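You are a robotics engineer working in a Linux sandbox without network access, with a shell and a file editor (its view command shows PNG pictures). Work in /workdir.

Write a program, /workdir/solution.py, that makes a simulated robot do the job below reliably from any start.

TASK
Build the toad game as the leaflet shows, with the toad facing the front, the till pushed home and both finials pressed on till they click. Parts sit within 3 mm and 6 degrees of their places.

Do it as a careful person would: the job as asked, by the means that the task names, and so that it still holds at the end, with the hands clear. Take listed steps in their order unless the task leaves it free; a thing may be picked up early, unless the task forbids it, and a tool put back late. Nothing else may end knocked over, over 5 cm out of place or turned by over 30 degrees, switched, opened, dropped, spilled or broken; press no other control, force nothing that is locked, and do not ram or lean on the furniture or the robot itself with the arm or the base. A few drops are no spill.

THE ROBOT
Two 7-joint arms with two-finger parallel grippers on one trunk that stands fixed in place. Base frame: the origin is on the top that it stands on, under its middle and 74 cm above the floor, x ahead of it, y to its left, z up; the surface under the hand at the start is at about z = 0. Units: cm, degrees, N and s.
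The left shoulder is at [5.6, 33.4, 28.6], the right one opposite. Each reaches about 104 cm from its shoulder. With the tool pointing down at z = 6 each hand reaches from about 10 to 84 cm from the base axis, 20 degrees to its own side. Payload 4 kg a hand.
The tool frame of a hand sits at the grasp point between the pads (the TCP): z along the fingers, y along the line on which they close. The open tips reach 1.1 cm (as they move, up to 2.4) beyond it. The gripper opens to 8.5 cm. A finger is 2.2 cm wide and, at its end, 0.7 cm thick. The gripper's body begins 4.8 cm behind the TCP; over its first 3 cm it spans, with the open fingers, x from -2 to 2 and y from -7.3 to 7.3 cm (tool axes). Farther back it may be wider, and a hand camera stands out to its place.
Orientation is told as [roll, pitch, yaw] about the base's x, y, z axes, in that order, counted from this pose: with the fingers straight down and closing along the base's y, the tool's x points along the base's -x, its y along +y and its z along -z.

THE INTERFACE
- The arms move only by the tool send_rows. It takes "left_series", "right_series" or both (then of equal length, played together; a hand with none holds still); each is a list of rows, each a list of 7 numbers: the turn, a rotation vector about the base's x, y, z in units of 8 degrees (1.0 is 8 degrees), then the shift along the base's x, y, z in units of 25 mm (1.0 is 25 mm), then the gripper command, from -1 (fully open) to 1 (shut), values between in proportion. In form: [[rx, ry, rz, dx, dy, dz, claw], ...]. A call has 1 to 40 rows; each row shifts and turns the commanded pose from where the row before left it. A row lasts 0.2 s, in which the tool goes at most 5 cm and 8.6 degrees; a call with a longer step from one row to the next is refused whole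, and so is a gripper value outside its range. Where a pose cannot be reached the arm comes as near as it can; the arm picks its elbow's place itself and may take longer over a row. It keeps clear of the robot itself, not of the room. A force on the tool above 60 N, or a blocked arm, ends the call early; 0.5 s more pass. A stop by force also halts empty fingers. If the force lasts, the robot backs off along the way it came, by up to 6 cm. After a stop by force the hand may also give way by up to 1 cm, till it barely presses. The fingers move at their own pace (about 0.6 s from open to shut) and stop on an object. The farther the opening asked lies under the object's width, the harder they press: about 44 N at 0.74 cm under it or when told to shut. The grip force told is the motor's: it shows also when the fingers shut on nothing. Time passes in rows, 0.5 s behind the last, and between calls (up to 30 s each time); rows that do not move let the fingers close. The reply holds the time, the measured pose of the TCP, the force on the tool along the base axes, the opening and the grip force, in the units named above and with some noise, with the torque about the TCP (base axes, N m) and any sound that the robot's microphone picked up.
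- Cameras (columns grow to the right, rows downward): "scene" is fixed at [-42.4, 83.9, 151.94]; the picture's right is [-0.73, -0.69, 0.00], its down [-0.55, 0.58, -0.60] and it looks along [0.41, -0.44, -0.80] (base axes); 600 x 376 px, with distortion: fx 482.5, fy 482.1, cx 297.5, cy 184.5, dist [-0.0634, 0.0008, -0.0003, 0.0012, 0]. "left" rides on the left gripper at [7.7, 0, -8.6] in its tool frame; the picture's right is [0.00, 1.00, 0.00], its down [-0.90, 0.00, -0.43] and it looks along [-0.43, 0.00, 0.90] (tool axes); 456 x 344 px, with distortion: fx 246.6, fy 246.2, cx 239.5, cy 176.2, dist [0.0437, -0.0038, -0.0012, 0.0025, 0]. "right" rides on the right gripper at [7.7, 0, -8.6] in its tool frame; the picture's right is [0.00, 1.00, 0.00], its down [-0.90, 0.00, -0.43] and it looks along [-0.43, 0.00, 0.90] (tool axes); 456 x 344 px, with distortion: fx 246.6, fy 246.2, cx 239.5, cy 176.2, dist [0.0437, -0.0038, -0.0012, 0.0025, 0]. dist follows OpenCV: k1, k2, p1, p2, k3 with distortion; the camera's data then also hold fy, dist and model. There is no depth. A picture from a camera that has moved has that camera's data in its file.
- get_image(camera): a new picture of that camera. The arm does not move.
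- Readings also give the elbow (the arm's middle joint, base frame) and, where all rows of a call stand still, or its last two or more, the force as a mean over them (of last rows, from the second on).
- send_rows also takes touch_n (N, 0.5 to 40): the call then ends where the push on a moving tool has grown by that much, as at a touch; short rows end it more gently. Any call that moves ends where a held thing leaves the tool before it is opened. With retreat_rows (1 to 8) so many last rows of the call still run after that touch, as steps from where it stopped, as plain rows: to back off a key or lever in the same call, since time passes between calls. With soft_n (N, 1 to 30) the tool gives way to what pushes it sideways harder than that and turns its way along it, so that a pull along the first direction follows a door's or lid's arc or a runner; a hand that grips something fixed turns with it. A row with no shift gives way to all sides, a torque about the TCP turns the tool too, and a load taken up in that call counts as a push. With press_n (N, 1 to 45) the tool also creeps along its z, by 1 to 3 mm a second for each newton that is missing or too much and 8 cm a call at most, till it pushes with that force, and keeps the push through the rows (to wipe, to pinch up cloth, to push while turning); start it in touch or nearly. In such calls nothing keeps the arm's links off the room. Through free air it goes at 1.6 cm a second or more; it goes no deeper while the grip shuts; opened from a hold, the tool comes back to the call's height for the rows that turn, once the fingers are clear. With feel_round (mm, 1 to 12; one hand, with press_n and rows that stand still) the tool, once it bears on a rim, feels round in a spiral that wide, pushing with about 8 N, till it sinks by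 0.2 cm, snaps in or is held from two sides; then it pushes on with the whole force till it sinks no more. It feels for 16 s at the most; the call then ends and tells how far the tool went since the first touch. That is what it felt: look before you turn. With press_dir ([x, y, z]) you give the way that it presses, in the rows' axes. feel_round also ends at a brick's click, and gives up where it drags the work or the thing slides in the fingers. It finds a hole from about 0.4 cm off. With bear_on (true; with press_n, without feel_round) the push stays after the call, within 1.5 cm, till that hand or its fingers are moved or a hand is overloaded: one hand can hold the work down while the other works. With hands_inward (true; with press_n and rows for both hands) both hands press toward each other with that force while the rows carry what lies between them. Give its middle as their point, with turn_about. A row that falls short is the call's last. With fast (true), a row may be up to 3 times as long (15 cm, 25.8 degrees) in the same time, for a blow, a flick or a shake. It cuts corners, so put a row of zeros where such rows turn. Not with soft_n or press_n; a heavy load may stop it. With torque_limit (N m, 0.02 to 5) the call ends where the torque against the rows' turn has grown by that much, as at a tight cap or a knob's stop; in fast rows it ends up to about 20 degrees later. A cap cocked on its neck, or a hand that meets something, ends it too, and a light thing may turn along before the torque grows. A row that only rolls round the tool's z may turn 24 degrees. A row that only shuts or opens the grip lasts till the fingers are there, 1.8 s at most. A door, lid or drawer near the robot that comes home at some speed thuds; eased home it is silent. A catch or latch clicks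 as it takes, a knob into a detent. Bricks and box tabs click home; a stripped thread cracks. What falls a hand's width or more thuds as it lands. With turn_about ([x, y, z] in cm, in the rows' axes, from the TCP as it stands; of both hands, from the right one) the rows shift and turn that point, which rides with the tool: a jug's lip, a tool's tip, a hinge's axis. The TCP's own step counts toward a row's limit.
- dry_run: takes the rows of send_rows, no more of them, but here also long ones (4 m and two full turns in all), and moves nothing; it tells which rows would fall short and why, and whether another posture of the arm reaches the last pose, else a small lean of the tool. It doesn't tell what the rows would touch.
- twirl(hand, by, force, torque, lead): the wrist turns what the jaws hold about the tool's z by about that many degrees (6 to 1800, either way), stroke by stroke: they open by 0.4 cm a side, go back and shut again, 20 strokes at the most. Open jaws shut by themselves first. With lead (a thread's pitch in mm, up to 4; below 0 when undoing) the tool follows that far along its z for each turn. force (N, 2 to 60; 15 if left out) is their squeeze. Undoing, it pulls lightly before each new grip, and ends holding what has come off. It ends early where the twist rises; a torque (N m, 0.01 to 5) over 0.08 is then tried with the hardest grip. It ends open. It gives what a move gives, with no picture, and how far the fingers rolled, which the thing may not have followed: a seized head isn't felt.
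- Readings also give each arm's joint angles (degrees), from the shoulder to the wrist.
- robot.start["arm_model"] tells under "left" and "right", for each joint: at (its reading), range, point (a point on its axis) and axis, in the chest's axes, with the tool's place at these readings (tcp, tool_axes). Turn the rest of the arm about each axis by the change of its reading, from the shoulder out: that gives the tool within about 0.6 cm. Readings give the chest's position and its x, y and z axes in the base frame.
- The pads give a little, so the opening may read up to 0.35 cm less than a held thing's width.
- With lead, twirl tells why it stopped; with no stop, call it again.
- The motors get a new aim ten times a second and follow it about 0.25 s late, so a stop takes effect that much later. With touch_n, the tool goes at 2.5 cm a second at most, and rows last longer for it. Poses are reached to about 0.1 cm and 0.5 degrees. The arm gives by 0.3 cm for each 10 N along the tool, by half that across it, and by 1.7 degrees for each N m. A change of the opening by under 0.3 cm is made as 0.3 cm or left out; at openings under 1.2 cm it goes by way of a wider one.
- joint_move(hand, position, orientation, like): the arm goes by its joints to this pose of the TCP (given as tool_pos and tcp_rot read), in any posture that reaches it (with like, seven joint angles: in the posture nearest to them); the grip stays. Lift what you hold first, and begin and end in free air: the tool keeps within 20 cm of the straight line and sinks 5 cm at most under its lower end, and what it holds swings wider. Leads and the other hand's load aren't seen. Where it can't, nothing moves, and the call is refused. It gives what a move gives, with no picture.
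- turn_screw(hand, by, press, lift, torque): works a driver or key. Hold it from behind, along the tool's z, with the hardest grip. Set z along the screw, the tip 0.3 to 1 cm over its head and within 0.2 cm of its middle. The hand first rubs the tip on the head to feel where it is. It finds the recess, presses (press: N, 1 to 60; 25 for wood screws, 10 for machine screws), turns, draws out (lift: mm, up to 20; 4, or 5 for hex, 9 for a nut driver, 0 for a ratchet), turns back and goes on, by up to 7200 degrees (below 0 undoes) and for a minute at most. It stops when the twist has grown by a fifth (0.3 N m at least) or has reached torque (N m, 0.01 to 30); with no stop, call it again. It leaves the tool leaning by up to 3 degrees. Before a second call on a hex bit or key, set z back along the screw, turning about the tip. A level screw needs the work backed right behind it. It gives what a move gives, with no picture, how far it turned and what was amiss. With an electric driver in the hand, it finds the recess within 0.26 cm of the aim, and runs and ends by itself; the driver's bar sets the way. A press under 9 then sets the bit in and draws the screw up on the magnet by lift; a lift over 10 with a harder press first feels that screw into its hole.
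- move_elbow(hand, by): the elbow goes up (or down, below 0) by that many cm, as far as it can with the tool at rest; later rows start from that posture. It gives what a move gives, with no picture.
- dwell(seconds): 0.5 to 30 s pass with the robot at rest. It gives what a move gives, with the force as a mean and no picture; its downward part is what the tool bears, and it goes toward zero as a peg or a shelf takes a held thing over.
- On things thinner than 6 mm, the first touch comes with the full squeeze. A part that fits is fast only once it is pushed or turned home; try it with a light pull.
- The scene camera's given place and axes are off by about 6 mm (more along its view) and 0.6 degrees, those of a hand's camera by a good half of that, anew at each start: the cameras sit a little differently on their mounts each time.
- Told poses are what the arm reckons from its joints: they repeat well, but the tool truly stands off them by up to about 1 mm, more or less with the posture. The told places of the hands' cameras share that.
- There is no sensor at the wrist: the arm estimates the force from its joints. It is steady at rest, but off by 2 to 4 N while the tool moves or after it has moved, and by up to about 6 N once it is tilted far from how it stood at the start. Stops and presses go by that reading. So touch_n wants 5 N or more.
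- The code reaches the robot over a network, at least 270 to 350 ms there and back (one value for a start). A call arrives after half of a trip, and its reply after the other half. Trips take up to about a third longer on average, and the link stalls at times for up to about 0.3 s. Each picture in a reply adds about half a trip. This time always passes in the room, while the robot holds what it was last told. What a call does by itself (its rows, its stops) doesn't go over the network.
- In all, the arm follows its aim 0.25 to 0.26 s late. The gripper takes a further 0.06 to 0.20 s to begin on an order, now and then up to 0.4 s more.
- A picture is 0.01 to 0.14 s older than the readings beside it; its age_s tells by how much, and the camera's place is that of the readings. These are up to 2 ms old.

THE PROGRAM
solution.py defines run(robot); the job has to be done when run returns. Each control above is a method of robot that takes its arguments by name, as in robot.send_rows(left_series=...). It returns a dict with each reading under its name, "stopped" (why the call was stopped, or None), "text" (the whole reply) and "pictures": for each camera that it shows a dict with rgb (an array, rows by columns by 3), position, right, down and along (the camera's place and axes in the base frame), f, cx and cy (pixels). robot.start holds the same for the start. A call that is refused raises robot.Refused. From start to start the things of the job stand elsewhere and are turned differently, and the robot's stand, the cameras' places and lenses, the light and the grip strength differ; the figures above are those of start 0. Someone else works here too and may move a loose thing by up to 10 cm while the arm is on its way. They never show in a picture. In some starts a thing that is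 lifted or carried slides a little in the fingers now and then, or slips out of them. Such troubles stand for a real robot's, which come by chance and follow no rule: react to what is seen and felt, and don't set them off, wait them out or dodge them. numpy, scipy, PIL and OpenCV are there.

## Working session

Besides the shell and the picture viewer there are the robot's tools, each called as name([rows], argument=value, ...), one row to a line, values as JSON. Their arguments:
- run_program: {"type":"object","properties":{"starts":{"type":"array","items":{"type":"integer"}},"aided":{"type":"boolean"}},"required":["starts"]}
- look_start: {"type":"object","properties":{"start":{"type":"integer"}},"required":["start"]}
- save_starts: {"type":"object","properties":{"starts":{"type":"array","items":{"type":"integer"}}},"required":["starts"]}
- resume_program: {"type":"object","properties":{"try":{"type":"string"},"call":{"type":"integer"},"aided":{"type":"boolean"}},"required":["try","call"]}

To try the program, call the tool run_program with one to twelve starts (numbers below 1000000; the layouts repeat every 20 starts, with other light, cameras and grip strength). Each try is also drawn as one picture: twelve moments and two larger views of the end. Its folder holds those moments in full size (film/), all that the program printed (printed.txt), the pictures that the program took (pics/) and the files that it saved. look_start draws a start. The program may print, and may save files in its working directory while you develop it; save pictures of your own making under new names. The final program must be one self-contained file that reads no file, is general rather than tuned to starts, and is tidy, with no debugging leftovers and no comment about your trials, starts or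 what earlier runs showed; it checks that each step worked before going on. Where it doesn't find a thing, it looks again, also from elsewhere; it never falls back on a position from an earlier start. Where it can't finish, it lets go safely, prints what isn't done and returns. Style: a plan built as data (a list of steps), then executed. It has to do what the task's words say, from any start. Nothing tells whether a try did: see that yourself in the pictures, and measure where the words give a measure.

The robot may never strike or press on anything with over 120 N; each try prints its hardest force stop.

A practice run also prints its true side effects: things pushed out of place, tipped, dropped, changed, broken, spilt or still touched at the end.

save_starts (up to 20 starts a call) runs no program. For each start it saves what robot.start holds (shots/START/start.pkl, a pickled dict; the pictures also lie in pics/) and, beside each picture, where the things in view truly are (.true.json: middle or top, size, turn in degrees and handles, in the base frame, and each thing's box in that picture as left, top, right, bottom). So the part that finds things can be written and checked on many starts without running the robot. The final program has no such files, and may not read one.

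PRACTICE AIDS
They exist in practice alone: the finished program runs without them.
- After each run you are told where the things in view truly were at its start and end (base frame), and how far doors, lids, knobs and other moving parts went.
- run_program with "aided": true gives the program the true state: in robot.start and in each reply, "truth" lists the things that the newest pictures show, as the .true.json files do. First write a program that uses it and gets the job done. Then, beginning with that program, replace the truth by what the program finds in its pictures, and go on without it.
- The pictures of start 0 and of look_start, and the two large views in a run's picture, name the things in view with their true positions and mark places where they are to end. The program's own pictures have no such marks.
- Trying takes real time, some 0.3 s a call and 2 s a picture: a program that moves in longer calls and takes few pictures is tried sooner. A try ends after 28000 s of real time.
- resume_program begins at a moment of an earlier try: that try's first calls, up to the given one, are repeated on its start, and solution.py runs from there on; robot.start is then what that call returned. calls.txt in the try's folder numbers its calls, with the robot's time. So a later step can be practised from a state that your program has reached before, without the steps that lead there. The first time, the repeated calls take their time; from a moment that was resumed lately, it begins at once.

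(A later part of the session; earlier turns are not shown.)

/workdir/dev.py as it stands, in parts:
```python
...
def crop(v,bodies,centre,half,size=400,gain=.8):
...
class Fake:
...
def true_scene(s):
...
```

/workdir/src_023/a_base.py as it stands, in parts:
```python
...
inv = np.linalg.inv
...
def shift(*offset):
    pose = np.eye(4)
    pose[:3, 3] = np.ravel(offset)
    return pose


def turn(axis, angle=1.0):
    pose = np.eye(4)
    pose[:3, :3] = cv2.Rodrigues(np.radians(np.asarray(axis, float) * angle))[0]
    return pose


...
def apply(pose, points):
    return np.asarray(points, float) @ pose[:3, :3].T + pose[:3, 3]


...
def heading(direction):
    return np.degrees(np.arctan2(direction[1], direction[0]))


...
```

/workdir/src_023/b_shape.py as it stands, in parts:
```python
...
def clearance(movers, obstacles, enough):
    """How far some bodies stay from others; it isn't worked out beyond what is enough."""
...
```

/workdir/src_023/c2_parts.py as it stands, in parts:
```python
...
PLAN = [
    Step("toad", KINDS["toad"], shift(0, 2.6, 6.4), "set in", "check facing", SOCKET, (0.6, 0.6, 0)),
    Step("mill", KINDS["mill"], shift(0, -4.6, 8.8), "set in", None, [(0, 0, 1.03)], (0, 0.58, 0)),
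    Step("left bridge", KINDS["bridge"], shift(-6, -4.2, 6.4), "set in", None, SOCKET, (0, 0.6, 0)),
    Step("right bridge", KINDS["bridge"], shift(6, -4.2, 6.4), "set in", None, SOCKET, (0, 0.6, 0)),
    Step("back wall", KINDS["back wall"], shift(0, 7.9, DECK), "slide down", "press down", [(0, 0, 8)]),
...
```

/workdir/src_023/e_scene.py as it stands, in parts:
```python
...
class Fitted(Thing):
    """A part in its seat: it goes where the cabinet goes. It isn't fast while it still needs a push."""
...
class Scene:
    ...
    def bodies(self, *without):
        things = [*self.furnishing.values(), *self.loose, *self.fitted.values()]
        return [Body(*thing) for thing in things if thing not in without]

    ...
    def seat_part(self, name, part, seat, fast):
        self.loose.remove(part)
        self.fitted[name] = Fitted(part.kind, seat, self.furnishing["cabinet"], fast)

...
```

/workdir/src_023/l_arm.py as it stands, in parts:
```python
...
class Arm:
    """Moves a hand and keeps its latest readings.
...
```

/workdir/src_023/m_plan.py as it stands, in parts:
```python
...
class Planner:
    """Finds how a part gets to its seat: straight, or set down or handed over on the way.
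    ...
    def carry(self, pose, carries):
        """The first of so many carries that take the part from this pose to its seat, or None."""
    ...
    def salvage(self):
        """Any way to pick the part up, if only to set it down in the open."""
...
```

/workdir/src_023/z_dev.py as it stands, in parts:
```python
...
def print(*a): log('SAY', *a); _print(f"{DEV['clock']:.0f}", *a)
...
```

```bash
cd /workdir; cat src/e_scene.py; cat build.py; cat ed.py; cat dev.py; cat lg.sh
```

```text
# ---------------------------------------------------------------------------
# What is on the table
# ---------------------------------------------------------------------------

class Thing:
    """A part or a piece of the furnishing, and where it was last seen. It is level if it lies in one of its rests."""

    def __init__(self, kind, pose, level=True):
        self.kind, self.shape, self.pose, self.level, self.lost = kind, kind.shape, pose, level, False

    def __iter__(self):
        return iter((self.shape, self.pose))

    @property
    def middle(self):
        return apply(self.pose, self.shape.middle)


class Fitted(Thing):
    """A part in its seat: it goes where the cabinet goes. It isn't fast while it still needs a push."""

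    def __init__(self, kind, seat, cabinet, fast=True):
        self.kind, self.shape, self.seat, self.cabinet, self.fast = kind, kind.shape, seat, cabinet, fast

    @property
    def pose(self):
        return self.cabinet.pose @ self.seat


def solids_of(bodies, above=-np.inf, colours=()):
    """The solids that may hide a thing, since they reach above some height, or pass for it by their colour."""
    return [patch for patch in patches(bodies)
            if patch.normal is None and (patch.points[:, 2].max() > above or patch.colour in colours)]


def best_match(evidence, group, poses, colours, span):
    return max((evidence.match(group, pose, colours, span) for pose in poses), key=lambda match: match.score)


def sharpen(kind, group, match, views, solids, turns):
    """Searches finely round a rough match."""
    radius = kind.shape.radius
    for span in (0.3 * radius, 0.1 * radius):
        middle = apply(match.pose, kind.shape.middle)
        evidence = Evidence(views, solids, middle, 2 * radius, min(0.25, radius / 22))
        poses = [about(middle, turn(Z, angle)) @ match.pose for angle in turns]
        match, turns = best_match(evidence, group, poses, kind.colours, span), np.divide(turns, 3)
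    return match


def resting_poses(kind, views, solids, place):
    """For each way in which a part can rest, the few headings near a place that explain the most pixels."""
    group, radius = [Body(kind.shape, SAME)], kind.shape.radius
    for rotation, period in kind.rests:
        rest = resting(kind.shape, rotation)
        evidence = Evidence(views, solids, place + apply(rest, kind.shape.middle), 2.5 * radius + 2, radius / 12)
        matches = [evidence.match(group, shift(place) @ turn(Z, angle) @ rest, kind.colours, 2 + radius / 4)
                   for angle in range(0, period, 15)]
        scores = np.array([match.score for match in matches])
        peaks = scores >= np.maximum(np.maximum(np.roll(scores, 1), np.roll(scores, -1)), 0.8 * scores.max())
        for index in sorted(np.flatnonzero(peaks), key=lambda index: -scores[index])[:3]:
            if matches[index].share > 0.1:
                yield sharpen(kind, group, matches[index], views, solids, (-10, -5, 0, 5, 10)).pose


def tumbled_poses(kind, views, solids, place):
    """Poses near a place, turned any way and at any height, that explain its pixels; bred from random ones."""
    shape, random = kind.shape, np.random.default_rng(0)
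    levels = [Evidence(views, solids, place + height * Z, shape.radius + 2, 0.3) for height in np.arange(0.5, 9, 0.5)]
    middle = max(levels, key=lambda level: level.agreed(kind.colours[0]).sum()).middle
    evidence = Evidence(views, solids, middle, 2.5 * shape.radius + 2, shape.radius / 16)

    def matched(pose, span):
        return evidence.match([Body(shape, SAME)], raised_clear(shape, pose, place[2]), kind.colours, span)

    turns = Rotation.random(500, random_state=random).as_rotvec(degrees=True)
    found = [matched(shift(middle) @ turn(vector) @ shift(-shape.middle), 2 + shape.radius / 4) for vector in turns]
    for count, spread in (32, 12), (16, 7), (10, 4), (8, 2):
        found = sorted(found, key=lambda match: -match.score)[:count]
        for number, _ in itertools.product(range(count), range(15)):
            change = spread * random.normal(size=6) * (0, 0, shape.radius / 60, 1, 1, 1)
            trial = matched(nudged(Body(shape, found[number].pose), change), 0.2 * shape.radius)
            found[number] = max(found[number], trial, key=lambda match: match.score)
    return [match.pose for match in found if match.share > 0.2]


def raised_clear(shape, pose, ground):
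    return shift(0, 0, max(0, ground - lowest(shape, pose))) @ pose


def grounded(shape, pose, others):
    """Pictures tell a height badly: this lets a body down, or up, onto what lies just under it."""
    poses = [shift(0, 0, lift) @ pose for lift in np.arange(-1, 1.01, 0.05)]
    free = np.array([min(clearance([Body(shape, pose)], others, 0.1), lowest(shape, pose)) for pose in poses])
    first = np.argmax(free > min(free[-1], 0) - 0.04)
    return poses[first] if first else pose


Guess = namedtuple("Guess", "merit support part")


class Scene:
    """The furnishing, the loose parts and the parts already fitted to the cabinet."""

    def __init__(self):
        self.furnishing, self.loose, self.fitted = {}, [], {}
        self.misses = []

    @contextmanager
    def attempt(self, arm, tool):
        """Keeps a hand's pose on record unless all goes well there, so that other ways are tried next."""
        self.misses.append((arm, tool))
        yield
        self.misses.pop()

    @property
    def cabinet(self):
        return self.furnishing["cabinet"].pose

    def game(self):
        """The cabinet and what is fitted to it, in the cabinet's frame."""
        return [Body(CABINET, SAME)] + [Body(part.shape, part.seat) for part in self.fitted.values()]

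    def bodies(self, *without):
        things = [*self.furnishing.values(), *self.loose, *self.fitted.values()]
        return [Body(*thing) for thing in things if thing not in without]

    def ground(self, point):
        """Height of what a part would stand on here."""
        tops = [0.0]
        for name, top in ("board", 0.8), ("rack", 0.8), ("cabinet", DECK):
            if name in self.furnishing:
                shape, pose = self.furnishing[name]
                if np.all(np.abs(apply(inv(pose), point)[:2]) < shape.corners.max(0)[:2]):
                    tops.append(top)
        return max(tops)

    def missing(self):
        known = [part.kind.name for part in [*self.loose, *self.fitted.values()]]
        return [kind for name, kind in KINDS.items() if known.count(name) < kind.count]

    def agreement(self, thing, views, span=0.5):
        """How well the views bear out that a thing is still where it was."""
        radius = thing.shape.radius
        others = solids_of(self.bodies(thing), lowest(*thing) + 1, thing.kind.colours)
        evidence = Evidence(views, others, thing.middle, 2 * radius, min(0.25, radius / 22))
        return evidence.match([Body(thing.shape, SAME)], thing.pose, thing.kind.colours, span)

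    def gone(self, thing, views):
        """Whether the views show its place, and there neither its colour nor its edges."""
        match = self.agreement(thing, views)
        return match.seen > 0.5 and match.share < 0 and match.share + 2 * settle(
            thing, views, (0.15, 0.15, 0.05, 0, 0, 3), self.bodies(thing), (3, 1.5))[1].support < 0

    def offsets(self, views):
        """How far to the side of its seat the views show each fitted part, in the cabinet's frame."""
        def placing(number, index, values):
            errors, shifts = values[:6 * len(views)].reshape(-1, 6), values[6 * len(views):].reshape(-1, 2)
            return shown(views[number], errors[number]) @ self.cabinet @ shift(*shifts[index], 0) @ game[index].pose

        game, things = self.game(), [self.furnishing["cabinet"], *self.fitted.values()]
        sightings = [Sighting(thing.shape, view, partial(placing, number, index), view.hand + self.bodies(thing))
                     for number, view in enumerate(views) for index, thing in enumerate(things)]
        found = measure(sightings, [0.15] * 6 * len(views) + [0, 0] + [0.25, 0.25] * len(self.fitted))
        return dict(zip(self.fitted, found.values[6 * len(views) + 2:].reshape(-1, 2)))

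    def seat_part(self, name, part, seat, fast):
        self.loose.remove(part)
        self.fitted[name] = Fitted(part.kind, seat, self.furnishing["cabinet"], fast)

    def unseat(self, name):
        part = self.fitted.pop(name)
        self.loose.append(Thing(part.kind, part.pose))
        self.loose[-1].lost = True

    def find_furnishing(self, kind, views):
        """Searches the whole table for the cabinet, a tray or the leaflet; gives the score of the find, or 0."""
        if kind.shape is CABINET:
            group, solids = self.game(), solids_of(self.loose, DECK)
            if any(part.shape in WALLS for part in self.fitted.values()):       # the walls tint the deck
                kind = replace(kind, colours=["red", "brass", "dark", "green"])
        else:
            group = [Body(kind.shape, SAME)]
            solids = solids_of(self.bodies(self.furnishing.get(kind.name)), 2.5, kind.colours)
        x = 58 if kind.shape is LEAFLET else 33
        evidence = Evidence(views, solids, (x, 0, kind.shape.middle[2]), (50, 80), 0.7)
        poses = [shift(x, 0, 0) @ turn(Z, angle) @ rest for rest, span in kind.rests for angle in range(0, span, 10)]
        match = best_match(evidence, group, poses, kind.colours, (20, 50))
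        flips = [match, match._replace(pose=match.pose @ HALF_TURN)][:1 + (kind.shape is CABINET)]
        match = max((sharpen(kind, group, flip, views, solids, (-6, -3, 0, 3, 6)) for flip in flips),
                    key=lambda flip: flip.score)
        if match.share < 0.05 or match.seen < 0.3:
            return 0
        rim_near = kind.shape is BOARD and match.pose[0, 1] < 0
        thing = self.furnishing.setdefault(kind.name, Thing(kind, SAME))
        thing.pose, thing.lost = match.pose @ HALF_TURN if rim_near else match.pose, False
        return match.score

    def find_trays(self, views):
        """The two trays look alike, so each gets the first choice once, and the better outcome counts."""
        others, outcomes = {name: thing for name, thing in self.furnishing.items() if name not in TRAYS}, []
        for names in itertools.permutations(TRAYS):
            self.furnishing = dict(others)
            outcomes.append((sum(self.find_furnishing(FURNISHING[name], views) for name in names), self.furnishing))
        self.furnishing = max(outcomes, key=lambda outcome: outcome[0])[1]

    def revise(self, kind, views):
        """Searches anew for a tray or the leaflet that isn't known, or whose place shows without its edges."""
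        thing = self.furnishing.get(kind.name)
        if not thing:
            self.find_furnishing(kind, views)
        elif self.agreement(thing, views).seen > 0.6:
            support = self.refine(thing, views)
            before = thing.pose
            if support < 0.55 and self.find_furnishing(kind, views) and self.refine(thing, views) < support + 0.2:
                thing.pose = before

    def find_parts(self, views, around, fallen=False):
        """Searches round a place for the parts whose whereabouts aren't known, the best fits first.

        Parts that have fallen may also lie in their seats, or aslant on other things.
        """
        for colour in "red", "brass":
            while wanted := [kind for kind in self.missing() if kind.colours[0] == colour]:
                spots = self.spots(views, colour, around)[:2 * len(wanted) + 3]
                guesses = self.guesses(resting_poses, wanted, views, spots)
                guesses += [self.guess(part, views) for part in self.in_seats() if fallen and part.kind in wanted]
                if fallen and not any(guess.support > 0.7 and guess.merit > 0 for guess in guesses):
                    guesses += self.guesses(tumbled_poses, wanted, views, spots[:2])
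                count = len(self.loose)
                for merit, _, part in sorted(guesses, key=lambda guess: -guess.merit):
                    if part.kind in self.missing() and self.guess(part, views).merit > 0.6 * merit > 0:
                        self.loose.append(part)
                if len(self.loose) == count:
                    break

    def in_seats(self):
        """Parts as they would lie in the seats that count as empty; walls may also have caught on the way down."""
        return [Thing(step.kind, self.cabinet @ shift(0, 0, rise) @ step.seat, not rise) for step in PLAN
                for rise in ((0, 2) if step.kind.shape in WALLS else (0,)) if step.name not in self.fitted]

    def guesses(self, poses, kinds, views, spots):
        parts = [Thing(kind, pose, poses is resting_poses) for spot in spots for kind in kinds
                 for pose in poses(kind, views, *spot)]
        return [self.guess(part, views) for part in parts if clearance([part], [Body(CABINET, self.cabinet)], 0) > -0.6]

    def guess(self, part, views):
        """Rates a part's pose by the pixels that it explains and by how well its edges fit."""
        support = self.refine(part, views) - (0 if part.level else 0.08)
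        match = self.agreement(part, views)
        free = clearance([part], [*self.loose, *self.fitted.values()], 0.1) > -0.45
        likely = free and match.seen > 0.5 and support > 0.2 and support + match.share > 0.72
        return Guess(match.score * support * likely, support, part)

    def spots(self, views, colour, around):
        """Places with pixels of a colour that nothing known explains, each with the solids that may hide it."""
        found = []
        for level in 0, DECK:
            solids = solids_of(self.bodies(), level + 1, [colour]) + solids_of(self.loose)
            for place in Evidence(views, solids, (*around[:2], level + 2), 22, 0.25).blobs(colour, 1):
                if abs(self.ground(place) - level) < 1:
                    found.append((solids, np.r_[place[:2], self.ground(place)]))
        return found

    def refine(self, thing, views):
        """Brings a thing's pose in line with its edges; gives how well they support it."""
        others, starts = self.bodies(thing), [(thing.pose, 0)]
        if not thing.level and len(views) > 1:
            afloat = settle(thing, views, (0.4, 0.4, 0.4, 8, 8, 8), others)[0]
            starts = [(grounded(thing.shape, afloat, others), 0), (afloat, 0.1)]
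        fits = [(*settle(Body(thing.shape, pose), views, (0.4, 0.4, 0, 0, 0, 10), others), doubt)
                for pose, doubt in starts]
        thing.pose, found, doubt = max(fits, key=lambda fit: fit[1].support - fit[2])
        return found.support - doubt
import sys,glob,os
files=sorted(glob.glob('/workdir/src/*.py'))
if 'final' in sys.argv: files=[f for f in files if 'z_dev' not in f]
files.sort(key=lambda f:os.path.basename(f).replace('c2_','c_z'))
text='\n\n\n'.join(open(f).read().strip('\n') for f in files)+'\n'
compile(text,'solution.py','exec'); open('/workdir/solution.py','w').write(text); print(len(text.split('\n')),'lines')
def edit(p,*pairs):
    p='/workdir/src/'+p+'.py'; s=open(p).read()
    for a,b in pairs:
        if isinstance(a,tuple):
            i=s.index(a[0]); j=s.index(a[1],i) if a[1] else len(s); s=s[:i]+b+s[j:]
        else:
            assert s.count(a)==1,(p,a,s.count(a)); s=s.replace(a,b)
    open(p,'w').write(s)
import os,pickle,glob,json,sys,time
def load(*mods):
    for m in mods: exec(compile(open(f'/workdir/{os.environ.get("SRC","src")}/{m}.py').read(),m,'exec'),globals())
load('a_base','b_shape','c_models','c2_parts','d_view','e_scene','k_kin','l_arm','m_plan')
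def pose_of(d,side):
    T=shift(d[side+'_tool_pos']); T[:3,:3]=Rotation.from_euler('xyz',d[side+'_tcp_rot'],degrees=True).as_matrix(); return T@DOWN
CAMS={}
def VW(run,n,cal=None):
    d=pickle.load(open(f'{run}/{n}.pkl','rb')); side,p=list(d['pictures'].items())[0]
    st=int(run.split('start')[-1])
    if (st,side) not in CAMS:
        f=f'{run}/start.pkl' if os.path.exists(f'{run}/start.pkl') else f'/workdir/shots/{st}/start.pkl'
        s0=pickle.load(open(f,'rb')); CAMS[st,side]=Camera(s0['pictures'][side],pose_of(s0,side))
    if cal is not None: CAMS[st,side].error=cal
    v=View(p,CAMS[st,side],d['last'][side+'_finger_gap'] if 'last' in d else 8.5)
    v.rgb=p['rgb']; v.name=n; v.side=side; return v
def contour(shape,pose,v,outer=False):
    e=shape.edges; eye=apply(inv(pose),v.pose[:3,3]); r=unit(eye-e.points)
    a=(r*e.first).sum(1); b=(r*e.second).sum(1); k=np.flatnonzero(a*b<0)
    k=k[shape.entry(eye,e.points[k])[0]>1-.05/length(eye-e.points[k])]
    return k
def crop(v,bodies,centre,half,size=400,gain=.8):
    uv=v.project(np.array(centre,float)); h=half*246/apply(inv(v.pose),centre)[2]
    z=size/2/h; M=np.array([[z,0,size/2-z*uv[0]],[0,z,size/2-z*uv[1]]])
    im=cv2.warpAffine(v.rgb,M,(size,size),flags=cv2.INTER_CUBIC)[...,::-1]
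    im=np.ascontiguousarray((255*np.clip(im/max(1,np.percentile(im,99.8)),0,1)**gain).astype(np.uint8))
    for sh,T in bodies:
        for p in v.project(apply(T,sh.edges.points[contour(sh,T,v)]))@M[:,:2].T+M[:,2]:
            cv2.circle(im,tuple(np.int32(p*8)),9,(255,40,0),-1,cv2.LINE_AA,3)
    cv2.putText(im,getattr(v,'name',''),(3,12),0,.45,(0,255,255),1); return im
def sheet(ims,out,cols=4):
    ims=list(ims)
    while len(ims)%cols: ims.append(ims[0]*0)
    cv2.imwrite(out,np.vstack([np.hstack(ims[i:i+cols]) for i in range(0,len(ims),cols)]))
SH={'toad game cabinet':CABINET,'back wall':BACK_WALL,'side wall':SIDE_WALL,'brass toad':TOAD,'brass mill':MILL,'brass bridge':BRIDGE,'score till':TILL,'brass finial':FINIAL,'toad game leaflet':LEAFLET,'brass parts board':BOARD}
def truth_bodies(things):
    out=[]
    for t in things:
        n=t['name']; sh=SH.get(n,RACK); R=turn(Z,t['yaw']+(90 if 'rack' in n else 0))
        if 'finial' in n and t['tilt']>30: R=None
        if R is None: out.append((n,None,shift(t['centre']))); continue
        out.append((n,sh,shift(t['centre'])@R@shift(-sh.middle)))
    return out
def layout(s):
    th=[]
    for f in sorted(glob.glob(f'/workdir/shots/{s%20}/pics/*.true.json')):
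        for t in json.load(open(f))['things']:
            if not any(u['name']==t['name'] and u['centre']==t['centre'] for u in th): th.append(t)
    return th
COL=dict(table=(40,60,110),wood=(120,170,220),brass=(0,255,255),cream=(220,255,220),green=(0,170,0),red=(60,0,255),paper=(255,200,200))
def classes(v):
    return np.uint8(np.clip(sum(v.chance[c][...,None]*np.array(k) for c,k in COL.items())*(.5+.5*v.open[...,None]),0,255))
class Fake:
    def __init__(s,st): s.start=pickle.load(open(f'/workdir/shots/{st}/start.pkl','rb'))
def true_scene(s):
    sc=Scene()
    for t in layout(s):
        n=t['name']; R=turn(Z,t['yaw']+(90 if 'rack' in n else 0))
        k=[k for k in [*FURNISHING.values(),*KINDS.values()] if k.name in n.replace('toad game','').replace('wall board','')][0]
        if 'finial' in n and t['tilt']>30: R=turn(Z,t['yaw']+90)@turn(X,t['tilt'])
        T=shift(t['centre'])@R@shift(-k.shape.middle)
        if 'finial' in n and t['tilt']>30: T=shift(0,0,(0.8 if t['centre'][2]>1.6 else 0)-lowest(k.shape,T))@T
        if k.name in FURNISHING: sc.furnishing[k.name]=Thing(k,T)
        else: sc.loose.append(Thing(k,T))
    return sc

ALLK={**FURNISHING,**KINDS}
def PV(run,n):
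    d=pickle.load(open(f'/workdir/runs/{run}/v{n:03d}.pkl','rb'))
    c=Camera.__new__(Camera); c.mount,c.error,c.cream=d['mount'],d['error'],d['cream']
    v=View(d['picture'],c,d['gap'],d.get('reading')); v.rgb=d['picture']['rgb']; v.name=str(n); v.d=d
    sc=Scene()
    for k,T in d['things']:
        if k in FURNISHING: sc.furnishing[k]=Thing(ALLK[k],T)
        else: sc.loose.append(Thing(ALLK[k],T))
    sc.fitted={(f[0] if len(f)>2 else i):Fitted(ALLK[f[-2]],f[-1],sc.furnishing['cabinet']) for i,f in enumerate(d['fitted'])}
    v.scene=sc; return v
def full(v,bodies=None,z=1.5,gain=.8):
    im=cv2.resize(v.rgb,None,fx=z,fy=z,interpolation=cv2.INTER_CUBIC)[...,::-1]
    im=np.ascontiguousarray((255*np.clip(im/max(1,np.percentile(im,99.8)),0,1)**gain).astype(np.uint8))
    for sh,T in (v.scene.bodies() if bodies is None else bodies):
        P=apply(T,sh.edges.points[contour(sh,T,v)]); P=P[(P-v.eye)@v.pose[:3,2]>1]
        for p in (v.project(P)+.5)*z-.5:
            cv2.circle(im,tuple(np.int32(p*8)),9,(255,40,0),-1,cv2.LINE_AA,3)
    cv2.putText(im,v.name,(3,14),0,.55,(0,255,255),1); return im
#!/bin/bash
# lg.sh run from to
awk -F'#' -v a=$2 -v b=$3 '$1>=a && $1<=b' /workdir/runs/$1/log.txt | sed 's/ q \[[^]]*\]//' | cut -c1-${4:-170}
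```

```bash
cd /workdir; cat src/z_dev.py; head -c 1500 t9[0-5].py; nproc
```

```text
# ======================= DEV ONLY =======================
import pickle, time, traceback, sys
DEV = dict(n=0, truth=[], clock=0, calls=0, text='')
LOG = open('log.txt', 'w', buffering=1)
class Budget(BaseException): pass
def fmt(v, d=2): return '[' + ' '.join(f'{x:.{d}f}' for x in np.ravel(v)) + ']'
def caller(k=2):
    f = sys._getframe(k); names = []
    while f and len(names) < 2:
        if f.f_code.co_name not in ('play', 'glide', 'go', 'move', 'wrapped', '<listcomp>', '<lambda>', 'dev_play', 'dev_look', 'dev_measure', 'settle', 'fit'): names.append(f.f_code.co_name)
        f = f.f_back
    return '<'.join(names)
def log(*a): _print(f"{DEV['clock']:.0f}#{DEV['calls']}", *a, file=LOG)
_print = print
def print(*a): log('SAY', *a); _print(f"{DEV['clock']:.0f}", *a)
class Spy:
    def __init__(s, r): s.r = r; s.start = r.start; s.Refused = r.Refused; DEV['keys'] = set(r.start); DEV['t0'] = r.start['clock']
    def __getattr__(s, n):
        def f(**k):
            DEV['calls'] += 1
            if DEV['clock'] - DEV['t0'] > MAX_CLOCK or DEV['n'] > MAX_LOOKS: raise Budget()
            if n == 'joint_move': log('try JM', k['hand'], fmt(k['position'], 0))
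            d = getattr(s.r, n)(**k); DEV['clock'] = d.get('clock', DEV['clock']); DEV['reply'] = d; DEV['text'] = d.get('text', '')
            if n == 'get_image': DEV['truth'] = d.get('truth', [])
            if n == 'joint_move': log('JOINT_MOVE', k['hand'], fmt(k['position'], 0), fmt(k['like'], 0))
            return d
        return f
MAX_CLOCK, MAX_LOOKS = 1900, 260
_play, _look, _measure, _run = Arm.play, Arm.look, measure, run
def dev_play(s, poses, **o):
    try: ok = _play(s, poses, **o)
    finally:
        extra = [l[:160] for l in DEV['text'].split('\n') if l.split(':')[0] not in DEV['keys'] and 'joints allow' not in l and 'mean force' not in l and 'changed by as much' not in l and l.strip()]
        log(s.side[0], caller(), len(poses), *[f'{k}={v}' for k, v in o.items() if k != 'touch_n'], fmt(s.tool[:3, 3]), 'e', fmt((poses[-1] - s.tool)[:3, 3]), f'{apart(s.tool, poses[-1])[1]:.1f}', 'F', fmt(s.force, 0), 'g', s.gap,
            *(['q', fmt(s.angles, 0)] if 'transit' in caller() else []), 'TOUCH' if s.stopped and 'changed by' in s.stopped else '', *extra)
    return ok
def truth_of(s):
    t = [t for t in DEV['truth'] if s.part and s.part.kind.name in t['name'].replace('toad game', '')]
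    if not t: return ''
    t = min(t, key=lambda t: length(s.part.middle - t['centre']))
    return f"true-est {fmt(s.tool[:3, :3].T @ (t['centre'] - s.part.middle))} tilt {t['tilt']}/{slope(s.part.pose[:3, 2]):.1f} yaw {t['yaw']}/{heading(s.part.pose[:3, 0]):.1f}"
def dev_look(s):
    v = _look(s); DEV['n'] += 1; v.number = DEV['n']; p = DEV['reply']['pictures'][s.side]; B = DEV['builder']
    pickle.dump(dict(picture=p, reading=s.tool, side=s.side, gap=s.gap, mount=s.camera.mount, error=s.camera.error, cream=s.camera.cream, truth=DEV['truth'], where=caller(), calls=DEV['calls'],
                     things=[(t.kind.name, t.pose) for t in [*B.scene.furnishing.values(), *B.scene.loose]], fitted=[(n, t.kind.name, t.seat) for n, t in B.scene.fitted.items()],
                     held=s.part and (s.part.kind.name, s.grip.tool, s.grip.width)), open(f"v{DEV['n']:03d}.pkl", 'wb'))
    log('LOOK', DEV['n'], s.side[0], caller(), truth_of(s))
    return v
def dev_measure(sightings, *a, **k):
    f = _measure(sightings, *a, **k); DEV['found'] = f; shape = sightings[0].shape
    name = [n for n, kind in {**FURNISHING, **KINDS}.items() if kind.shape is shape][0]
    if not any(n in caller() for n in ('follow', 'guess', 'gone')): log('   measure', name, caller(), fmt(f.values[:15] if len(f.values) > 6 else f.values[f.doubts > 0]), f'sup {f.support:.2f}')
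    return f
Arm.play, Arm.look, measure = dev_play, dev_look, dev_measure
def wrap(cls, name, say):
    old = getattr(cls, name)
    def wrapped(s, *a, **k):
        t = time.process_time(); r = old(s, *a, **k); m = say(s, a, r)
        if m is not None: log('  ', name, m, f'({time.process_time() - t:.1f}s)' if time.process_time() - t > 1 else '')
        return r
    setattr(cls, name, wrapped)
def spied(f):
    def g(shape, view, held, pads, blockers):
        t = time.process_time(); r = f(shape, view, held, pads, blockers); DEV['held'] = (r[1], time.process_time() - t); return r
    return g
follow_wall, follow_till = spied(follow_wall), spied(follow_till)
_track = Workshop.track_part
def dev_track(s, arm, *a, **k):
    g = arm.grip.tool
    try: _track(s, arm, *a, **k)
    finally:
        m = arm.part.shape.middle
        log('   held', arm.part.kind.name, 'moved', fmt(apply(inv(arm.grip.tool), m) - apply(inv(g), m)), fmt(rotvec(inv(arm.grip.tool) @ g), 1), f"sup {DEV['held'][0]:.2f}", truth_of(arm))
Workshop.track_part = dev_track
def save_state(s, a, r):
    sc = s.scene
    pickle.dump(dict(arms={m.side: (m.offset, m.camera.mount, m.camera.error, m.camera.cream, m.parked) for m in s.arms},
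                     things=[(t.kind.name, t.pose) for t in [*sc.furnishing.values(), *sc.loose]], fitted=[(n, t.kind.name, t.seat) for n, t in sc.fitted.items()]), open(f"state{DEV['calls']}.pkl", 'wb'))
    return f'======== {a[0].name} {a[0].name in sc.fitted}'
wrap(Builder, 'advance', save_state)
RESUME = None
ONLY = []
if ONLY: PLAN[:] = [s for s in PLAN if s.name in ONLY]
def restore(s):
    d = pickle.load(open(RESUME, 'rb')); sc = s.scene
    for m in s.arms:
        m.offset, m.camera.mount, m.camera.error, m.camera.cream, m.parked = d['arms'][m.side]; m.read(s.robot.start)
    for k, T in d['things']:
        if k in FURNISHING: sc.furnishing[k] = Thing(FURNISHING[k], T)
        else: sc.loose.append(Thing(KINDS[k], T))
    sc.fitted = {n: Fitted(KINDS[k], T, sc.furnishing['cabinet']) for n, k, T in d['fitted']}
    sc.fitted[d['fitted'][-1][0]].fast = False
if RESUME: Workshop.survey = restore
wrap(Scene, 'offsets', lambda s, a, r: ' '.join(f'{k}{fmt(v)}' for k, v in r.items()))
_pick = Builder.pick_up
def dev_pick(s, c):
    log('PICK', c.part.kind.name, c.arm.side, 'g', [i for i, g in enumerate(c.part.kind.grips) if g is c.grip], c.grip.width, 'rough' * c.grip.rough, f'cost {c.cost:.1f} open {c.source.opening:.1f}', fmt(c.part.middle, 1), 'level' * c.part.level, f'lean {slope(-(c.source.pose @ c.grip.tool)[:3, 2]):.0f}')
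    _pick(s, c)
    if c.part.kind.name == 'toad' and DEV.get('flip'):
        log('DROP flip', DEV['flip']); c.arm.grip = c.arm.grip._replace(tool=turn(Z, DEV.pop('flip')) @ c.arm.grip.tool)
Builder.pick_up = dev_pick
wrap(Planner, 'dragging', lambda s, a, r: f'DROP drag {r and (r.arm.side, fmt(r.way[0][:3, 3], 1), fmt(r.way[-1][:3, 3], 1), round(apart(r.way[0], r.way[-1])[1]))}')
wrap(Planner, 'salvage', lambda s, a, r: f'DROP salvage {r and (r.arm.side, round(r.cost, 1))}')
wrap(Builder, 'short_by', lambda s, a, r: f'{r.mean():.2f} {r.min():.2f} {r.max():.2f}')
wrap(Scene, 'gone', lambda s, a, r: f'{a[0].kind.name} {r} {fmt(s.agreement(*a)[1:3])}' if r or s.agreement(*a).share < .4 and s.agreement(*a).seen > .5 else None)
wrap(Scene, 'find_parts', lambda s, a, r: ' '.join(f'{p.kind.name}{fmt(p.middle, 1)}/{slope(p.pose[:3, 2]):.0f}' for p in s.loose))
wrap(Scene, 'find_furnishing', lambda s, a, r: f'{a[0].name} {r and fmt(s.furnishing[a[0].name].middle, 1)}')
_explore = Workshop.explore
def dev_explore(s, point, *a, **k):
    known = [p for p in s.scene.loose if not p.lost]; n = DEV['n']; t = time.process_time()
    _explore(s, point, *a, **k)
    if k.get('thorough'):
        log('EXPLORED views', n + 1, DEV['n'], f'{time.process_time() - t:.0f}s')
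        for p in s.scene.loose:
            if p not in known:
                T = [t for t in DEV['truth'] if p.kind.name in t['name'].replace('toad game', '')]
                log('FOUND', p.kind.name, fmt(p.middle, 1), f'tilt {slope(p.pose[:3, 2]):.0f}', 'level' * p.level, 'true', [(t['centre'], t['tilt'], t['yaw']) for t in sorted(T, key=lambda t: length(p.middle - t['centre']))[:1]])
Workshop.explore = dev_explore
DROPS = {}
_transit = Workshop.transit
def dev_transit(s, arm, goal):
    name = arm.part and arm.part.kind.name
    if DROPS.get(name) and caller() .split('<')[0] in ('set_in', 'slide_down', 'slide_in'):
        share = DROPS[name].pop(0)
        if share is not None:
            path, _ = arm.swing(goal); h = s.crossing_height(arm, path)
            if share: 
                path = [raised(p, h) for p in path]; arm.play(between(arm.sent, path[0], 3.5) + path[:max(1, int(share * len(path)))])
            log('DROP', name, fmt(arm.part.middle, 1)); part = arm.part; arm.part = None; arm.set_fingers(arm.gap + 1.0); part.lost = True
            raise Setback('dev drop')
    _transit(s, arm, goal)
Workshop.transit = dev_transit
_init = Workshop.__init__
def dev_init(s, robot):
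    if RESUME: robot.start = {**robot.start, 'pictures': {c: robot.r.get_image(camera=c)['pictures'][c] for c in ('left', 'right')}}
    DEV['builder'] = s; _init(s, robot)
    if DROP_TEST:
        rng = np.random.default_rng(int(abs(robot.start['left_tool_pos'][0] * 1000 + robot.start['right_tool_pos'][1] * 100)))
        for n in DROP_TEST: DROPS.setdefault(str(rng.choice(n)), []).append(rng.choice([0, 0.01, 0.2, 0.4, 0.6]))
        DEV['flip'] = int(rng.choice([0, 0, 90, 180]))
DROP_TEST = []
Workshop.__init__ = dev_init
def run(robot):
    try: _run(Spy(robot))
    except BaseException: print(traceback.format_exc()[-900:])
    log('END')
==> t90.py <==
from dev import *
ims=[]
for run in '019_start117','016_start50':
    V=[PV(run,n) for n in range(1,11)]; cams={v.d['side']:v.camera for v in V}
    for v in V[:2]: v.camera=cams[v.d['side']]; v.develop()
    sc=Scene(); sc.furnishing={'cabinet':V[-1].scene.furnishing['cabinet']}
    for name in 'board','rack','leaflet': sc.find_furnishing(FURNISHING[name],V[:2])
    for v in V[:2]:
        ims.append(full(v,sc.bodies(),z=1)); c=v.chance['paper' if '117' in run else 'tray']*v.open
        ims.append(np.uint8(255*np.clip(c,0,1))[...,None].repeat(3,2))
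sheet(ims,'tmp/a.png',2)

==> t91.py <==
from dev import *
from multiprocessing import Pool
import re
def one(a):
    run,i,j=a; rng=np.random.default_rng(i); V=[PV(run,n) for n in range(i,j+1)]; sc=V[-1].scene; out=f'{run}:{i}'; t0=time.time()
    for name in 'board','rack','leaflet':
        t=sc.furnishing[name]; P=t.pose; m=sc.agreement(t,V); s=sc.refine(t,V); t.pose=P
        sc.revise(t.kind,V); e0=apart(t.pose,P)[0]
        t.pose=shift(rng.uniform(3,10)*turn(Z,rng.uniform(0,360))[:3,0])@P@turn(Z,rng.uniform(-10,10)); d=apart(t.pose,P)[0]; Q=t.pose; s2=sc.refine(t,V); t.pose=Q
        sc.revise(t.kind,V); out+=f' | {name[0]} seen {m.seen:.1f} s{s:.2f} e{e0:.1f}; s{s2:.2f} {d:.0f}>{apart(t.pose,P)[0]:.1f}'; t.pose=P
    return out+f' {time.time()-t0:.0f}s'
if __name__=='__main__':
    A=[]
    for r in sorted(glob.glob('runs/01[89]_*')):
        A+=[(r[5:],int(m[1]),int(m[2])) for m in re.finditer(r'EXPLORED views (\d+) (\d+)',open(r+'/log.txt').read())][:3]
    for o in Pool(2).map(one,A): print(o)

==> t92.py <==
from dev import *
import re
from multiprocessing import Pool
def one(run):
    L=open(run+'/log.txt').read().split('\n'); out=[]
    for i,l in enumerate(L):
        m=re.search(r'LOOK (\d+) . (sight<slide_in|sight<enter|slide_in<deliver)',l)
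        if m and 'measure cabinet' in L[i+1]:
            v=PV(run[5:],int(m[1])); sc=v.scene; c=sc.furnishing['cabinet']
            n=len(outline(CABINET,c.pose,v,[*v.hand,*sc.bodies(c)])[0])
            p,f=settle(c,[v],(0.3,0.3,0,0,0,1.5),sc.bodies(c),(7,3,1.5))
            e=np.array(re.search(r'\[(.*?)\]',L[i+1])[1].split(),float)
            out.append(f"{m[1]}:{m[2][-5:]} n{n} s{L[i+1].split()[-1]}>{f.support:.2f} d{length(e[:2]):.2f}>{length(f.values[:2]):.2f}")
    return out and run[5:]+' '+' | '.join(out)
if __name__=='__main__':
    for o in Pool(2).map(one,sorted(glob.glob('runs/01[6-9]_*'))):
        if o: print(o)

==> t93.py <==
from dev import *
ims=[]
for run,n in eval(sys.argv[1]):
    v=PV(run,n); sc=v.scene; c=sc.furnishing['cabinet']; z=2.6
    im=full(v,[],z=z,gain=.6)
    pts,pix,nor,col=outline(CABINET,c.pose,v,[*v.hand,*sc.bodies(c)]); t=trace(CABINET,c.pose,v,[*v.hand,*sc.bodies(c)],3)
    for p,q,w in zip(pix,t.pixels,t.weights):
        cv2.circle(im,tuple(np.int32((p+.5)*z)),1,(255,0,0),-1); cv2.circle(im,tuple(np.int32((q+.5)*z)),2,(0,int(255*min(w,1)),int(255*(1-min(w,1)))),-1)
    ims.append(im[:int(sys.argv[2])]); print(run,n,Counter(col),t.weights.mean())
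sheet(ims,'tmp/a.png',1)

==> t94.py <==
from dev import *
v=PV('017_start78',75); sc=v.scene; c=sc.furnishing['cabinet']
P,px,n,col=outline(CABINET,c.pose,v,[*v.hand,*sc.bodies(c)])
print(Counter(col), P.round(1)[:6], apply(inv(c.pose),v.eye))
for r in 7,3,1.5:
    t=trace(CABINET,c.pose,v,[*v.hand,*sc.bodies(c)],r); print(r,t.weights.round(2), (t.pixels-px)[:,1].round(1))
p,f=settle(c,[v],(0.3,0.3,0,0,0,1.5),sc.bodies(c),(7,3,1.5)); print(f)

==> t95.py <==
from dev import *
run='021_start118'
step=[s for s in PLAN if s.name=='right wall'][0]
for i,j in (3,6),(17,20),(32,35),(47,50):
    V=[PV(run,n) for n in range(i,j+1)]; sc=V[-1].scene; sc.loose=[p for p in sc.loose if p.kind.name!='side wall']
    T=[t for v in V for t in v.d['truth'] if t['name']=='side wall' and t['tilt']>5][0]
    print(i,T['centre'],T['tilt'])
    def show(n,g): print('  ',n,f'merit {g.merit:.1f} sup {g.support:.2f}',g.part.middle.round(1),round(slope(g.part.pose[:3,2]),1))
    show('seat',sc.guess(Thing(step.kind,sc.cabinet@step.seat),V))
    for a in 4,8,12:
        show(f'tilt{a}',sc.guess(Thing(step.kind,sc.cabinet@step.seat@about((7.4,0,0),turn(Y,a)),False),V))
    show('high',sc.guess(Thing(step.kind,sc.cabinet@step.seat@shift(0,0,2),False),V))
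    t=time.time(); sp=sc.spots(V,'red',sc.cabinet[:3,3])
    for g in sorted(sc.guesses(resting_poses,[step.kind],V,sp[:5]),key=lambda g:-g.merit)[:2]: show('rest',g)
    for g in sorted(sc.guesses(tumbled_poses,[step.kind],V,sp[:2]),key=lambda g:-g.merit)[:3]: show('tumb',g)
    print(time.time()-t)
2
```

```bash
cd /workdir; export OMP_NUM_THREADS=1; cat > t98.py <<'E'
from dev import *
import re
def mk(s,upto):
    sc=true_scene(s); r=Fake(s%20); arms=[Arm(r,'right'),Arm(r,'left')]; arms[0].other,arms[1].other=arms[1],arms[0]
    for st in PLAN[:upto]:
        p=[p for p in sc.loose if p.kind is st.kind]
        if p: sc.seat_part(st.name,p[0],st.seat,True)
        else: sc.fitted[st.name]=Fitted(st.kind,st.seat,sc.furnishing['cabinet'])
    return sc,arms
def way(pl):
    for c in 1,2,3:
        if k:=pl.carry(pl.part.pose,c): return c,k
    if k:=pl.salvage(): return 'salv',k
    return None,None
if __name__=='__main__':
    sc,arms=mk(17,3); p=[p for p in sc.loose if p.kind.name=='bridge'][0]
    for yaw in 30,:
        p.pose=shift(23.9,-14.3,0)@turn(Z,yaw)
        print('in cab frame',apply(inv(sc.cabinet),p.middle),heading((inv(sc.cabinet)@p.pose)[:3,0]),'clear',clearance([p],sc.bodies(p),3))
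        t=time.time(); pl=Planner(sc,arms,p,PLAN[3],sc.cabinet); print(way(pl)[0],time.time()-t)
    v=[Image for Image in ()]
E
python t98.py; python - <<'E'
from PIL import Image
ims=[Image.open(f'/workdir/runs/024_start157/pics/{n}_right.png').convert('RGB').crop(b).resize((600,600),Image.BICUBIC) for n,b in (('171',(150,0,250,100)),('173',(200,125,300,225)),('180',(220,85,320,185)))]
W=Image.new('RGB',(1800,600))
for i,m in enumerate(ims): W.paste(m,(600*i,0))
W.save('/workdir/tmp/v.png')
E
```

```text
in cab frame [13.15342782 -5.77558106  1.9       ] 125.00000000000001 clear 0.37551087357534385
salv 4.314882516860962
```

View /workdir/tmp/v.png

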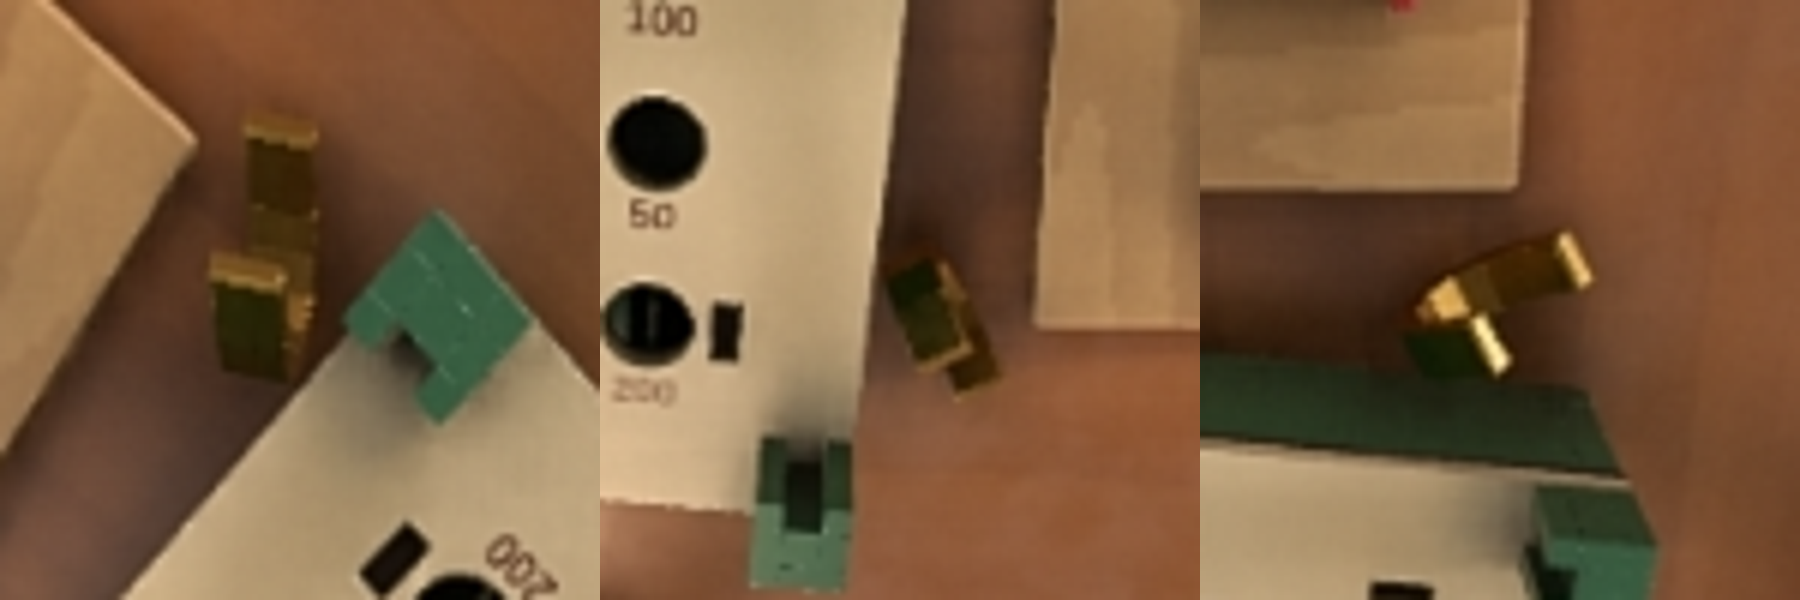

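```bash
cd /workdir; sed -n 1,110p src/d_view.py; grep -n "^def \|^class " src/d_view.py; cat runs/024_start157/pics/171_right.json; ls runs/024_start157/pics | head -30 | grep png | tr '\n' ' '
```

```text
# ---------------------------------------------------------------------------
# Pictures
# ---------------------------------------------------------------------------

# Each material is a line of tones (log red/green, log blue/green), counted from
# the deck's cream, and the width of that line. Gloss draws a tone toward grey.
MATERIALS = {
    "cream": ([(-0.03, 0.08), (0.07, -0.12)], 0.06),
    "wood": ([(0.24, -0.12), (0.42, -0.5)], 0.06),
    "table": ([(0.3, 0.2), (0.68, -0.22), (0.87, -0.85)], 0.09),
    "brass": ([(0.25, -0.8), (0.5, -1.3), (0.9, -2.2), (0.9, -1.45), (1.4, -1.2)], 0.12),
    "green": ([(-0.6, 0.1), (-0.8, -0.35), (-1.5, -0.25)], 0.18),
    "red": ([(1.0, 0.4), (1.5, 0), (2.4, 0)], 0.15),
    "grey": ([(-0.1, 0.42), (-0.2, 0.55)], 0.1)}
LOOKS = {"tray": "wood", "paper": "grey", "pad": "grey", "red fold": "red", "wood fold": "wood", "rim": "cream"}
CREAM = np.array([0.2, -0.62])
TONE_STEP, TONE_LIMIT = 0.025, 2.5


def material_table():
    """For each tone, the chance of each material."""
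    axis = np.arange(-TONE_LIMIT, TONE_LIMIT + TONE_STEP, TONE_STEP)
    tones = np.stack(np.meshgrid(axis, axis, indexing="ij"), -1)
    scores = []
    for line, width in MATERIALS.values():
        points = np.vstack([np.linspace(a, b, 12) for a, b in zip(line, line[1:])])
        scores.append((1 + (length(tones[:, :, None] - points).min(2) / width) ** 2 / 6) ** -4)
    return np.float32(scores / np.sum(scores, 0))


MATERIAL_TABLE = material_table()


def small_motion(values):
    """A shift (three values) and a turn (three more) as one pose."""
    return shift(values[:3]) @ turn(values[3:6])


def sample(image, pixels):
    """The image's values at pixel places given as rows x columns x 2; zero outside."""
    return cv2.remap(image, pixels.astype(np.float32), None, cv2.INTER_LINEAR)


def fill(canvas, corners, value):
    outline = cv2.convexHull(np.int32(np.clip(corners, -4000, 4000) * 16))
    cv2.fillConvexPoly(canvas, outline, value, shift=4)


def camera_pose(picture):
    pose = shift(picture["position"])
    pose[:3, :3] = Rotation.from_matrix(np.array([picture["right"], picture["down"], picture["along"]]).T).as_matrix()
    return pose


class Camera:
    """What is known of a hand camera: its told mount, that mount's error and its colour cast."""

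    def __init__(self, picture, tool):
        self.mount = inv(tool) @ camera_pose(picture)
        self.error, self.cream = np.eye(4), CREAM


class View:
    """One picture from a hand camera, with the hand as it then stood."""

    def __init__(self, picture, camera, gap, reading):
        self.camera, self.told, self.gap, self.reading = camera, camera_pose(picture), gap, reading
        self.focal = np.array([picture["f"], picture.get("fy", picture["f"])])
        self.centre = np.array([picture["cx"], picture["cy"]])
        self.dist = np.array(picture.get("dist", np.zeros(5)), float)
        self.light = cv2.GaussianBlur(((picture["rgb"].astype(np.float32) + 0.5) / 256) ** 2.2, (0, 0), 0.6)
        logs = np.log(self.light + 0.002)
        self.tones = logs[..., [0, 2]] - logs[..., [1]]
        self.develop()

    def develop(self):
        """Applies the camera's calibration and sorts the pixels by material."""
        self.pose, self.tool = self.told @ self.camera.error, self.told @ inv(self.camera.mount)
        self.eye, self.hand = self.pose[:3, 3], [Body(shape, self.tool) for shape in gripper_shapes(round(self.gap, 1))]
        cells = np.rint((np.clip(self.tones - self.camera.cream, -TONE_LIMIT, TONE_LIMIT) + TONE_LIMIT) / TONE_STEP)
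        chance = dict(zip(MATERIALS, MATERIAL_TABLE[:, cells[..., 0].astype(int), cells[..., 1].astype(int)]))
        brightness = self.light[..., 1]
        deck = np.average(brightness, weights=chance["cream"] * brightness + 1e-9)
        chance["dark"] = 1 / (1 + (brightness / np.float32(0.25 * deck)) ** 4)
        chance["cream"] = chance["cream"] * (1 - chance["dark"])
        total = self.light.sum(2)
        chance["rim"] = 1 / (1 + (0.35 * cv2.dilate(cv2.blur(total, (3, 3)), np.ones((11, 11), np.uint8)) / total) ** 4)
        chance["red fold"], chance["wood fold"] = chance["red"], chance["wood"] + chance["table"] + chance["brass"]
        blank = chance["grey"] * np.clip(brightness / 0.1 - 1, 0, 1)
        chance["paper"] = cv2.morphologyEx(cv2.medianBlur(blank, 5), cv2.MORPH_CLOSE, np.ones((31, 31), np.uint8))
        darkest = cv2.erode(cv2.blur(brightness, (3, 3)), np.ones((25, 25), np.uint8))
        chance["pad"] = (0.3 + 0.7 * chance["grey"]) / (1 + (1.8 * darkest / brightness) ** 6)
        chance["tray"] = chance["wood"] + chance["brass"] + chance["red"]
        glaring = np.clip(10 * self.light[..., 0] - 7.5, 0, 1)
        murky = (1 - chance["green"]) / (1 + (brightness / 0.009) ** 4)
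        chance["brass"] = np.maximum(chance["brass"], 0.45 * np.maximum(glaring, murky))    # these may be brass too
        self.chance = chance
        self.open = 1 - self.covered(patches(self.hand), 3)

    def project(self, points):
        local = (points - self.eye) @ self.pose[:3, :3]
        x, y = np.clip(np.moveaxis(local[..., :2] / np.maximum(local[..., 2:], 1e-3), -1, 0), -3, 3)
        k1, k2, p1, p2, k3 = self.dist
        r = np.minimum(x * x + y * y, 2)
        gain = 1 + r * (k1 + r * (k2 + r * k3))
        return np.stack([x * gain + 2 * p1 * x * y + p2 * (r + 2 * x * x),
                         y * gain + 2 * p2 * x * y + p1 * (r + 2 * y * y)], -1) * self.focal + self.centre

    def covered(self, solids, margin):
        """One where these solids, grown by some pixels, show in the picture, else zero."""
20:def material_table():
34:def small_motion(values):
39:def sample(image, pixels):
44:def fill(canvas, corners, value):
49:def camera_pose(picture):
55:class Camera:
63:class View:
125:class Evidence:
206:def outline(shape, pose, view, blockers):
237:def trace(shape, pose, view, blockers, reach):
262:def measure(sightings, spreads, reaches=(5, 2.5, 1.5)):
293:def nudged(body, values):
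298:def shown(view, error):
303:def settle(body, views, spreads, blockers=(), reaches=(5, 2.5, 1.5)):
317:def follow_wall(shape, view, held, pads, blockers):
343:def follow_till(shape, view, held, pads, blockers):
362:def calibrate(camera, views, cabinet):
{"position": [20.69, -9.84, 36.61], "right": [-0.637, 0.7708, 0.0023], "down": [0.6964, 0.5741, 0.4307], "along": [0.3307, 0.276, -0.9026], "f": 246.6, "cx": 239.5, "cy": 176.2, "fy": 246.2, "dist": [0.0437, -0.0038, -0.0012, 0.0025, 0], "model": "radial", "age_s": 0.026}000_left.png 000_right.png 000_scene.png 005_right.png 007_left.png 017_left.png 020_left.png 024_left.png 028_left.png 033_right.png 035_right.png 038_right.png 041_right.png 045_right.png 058_right.png 
```

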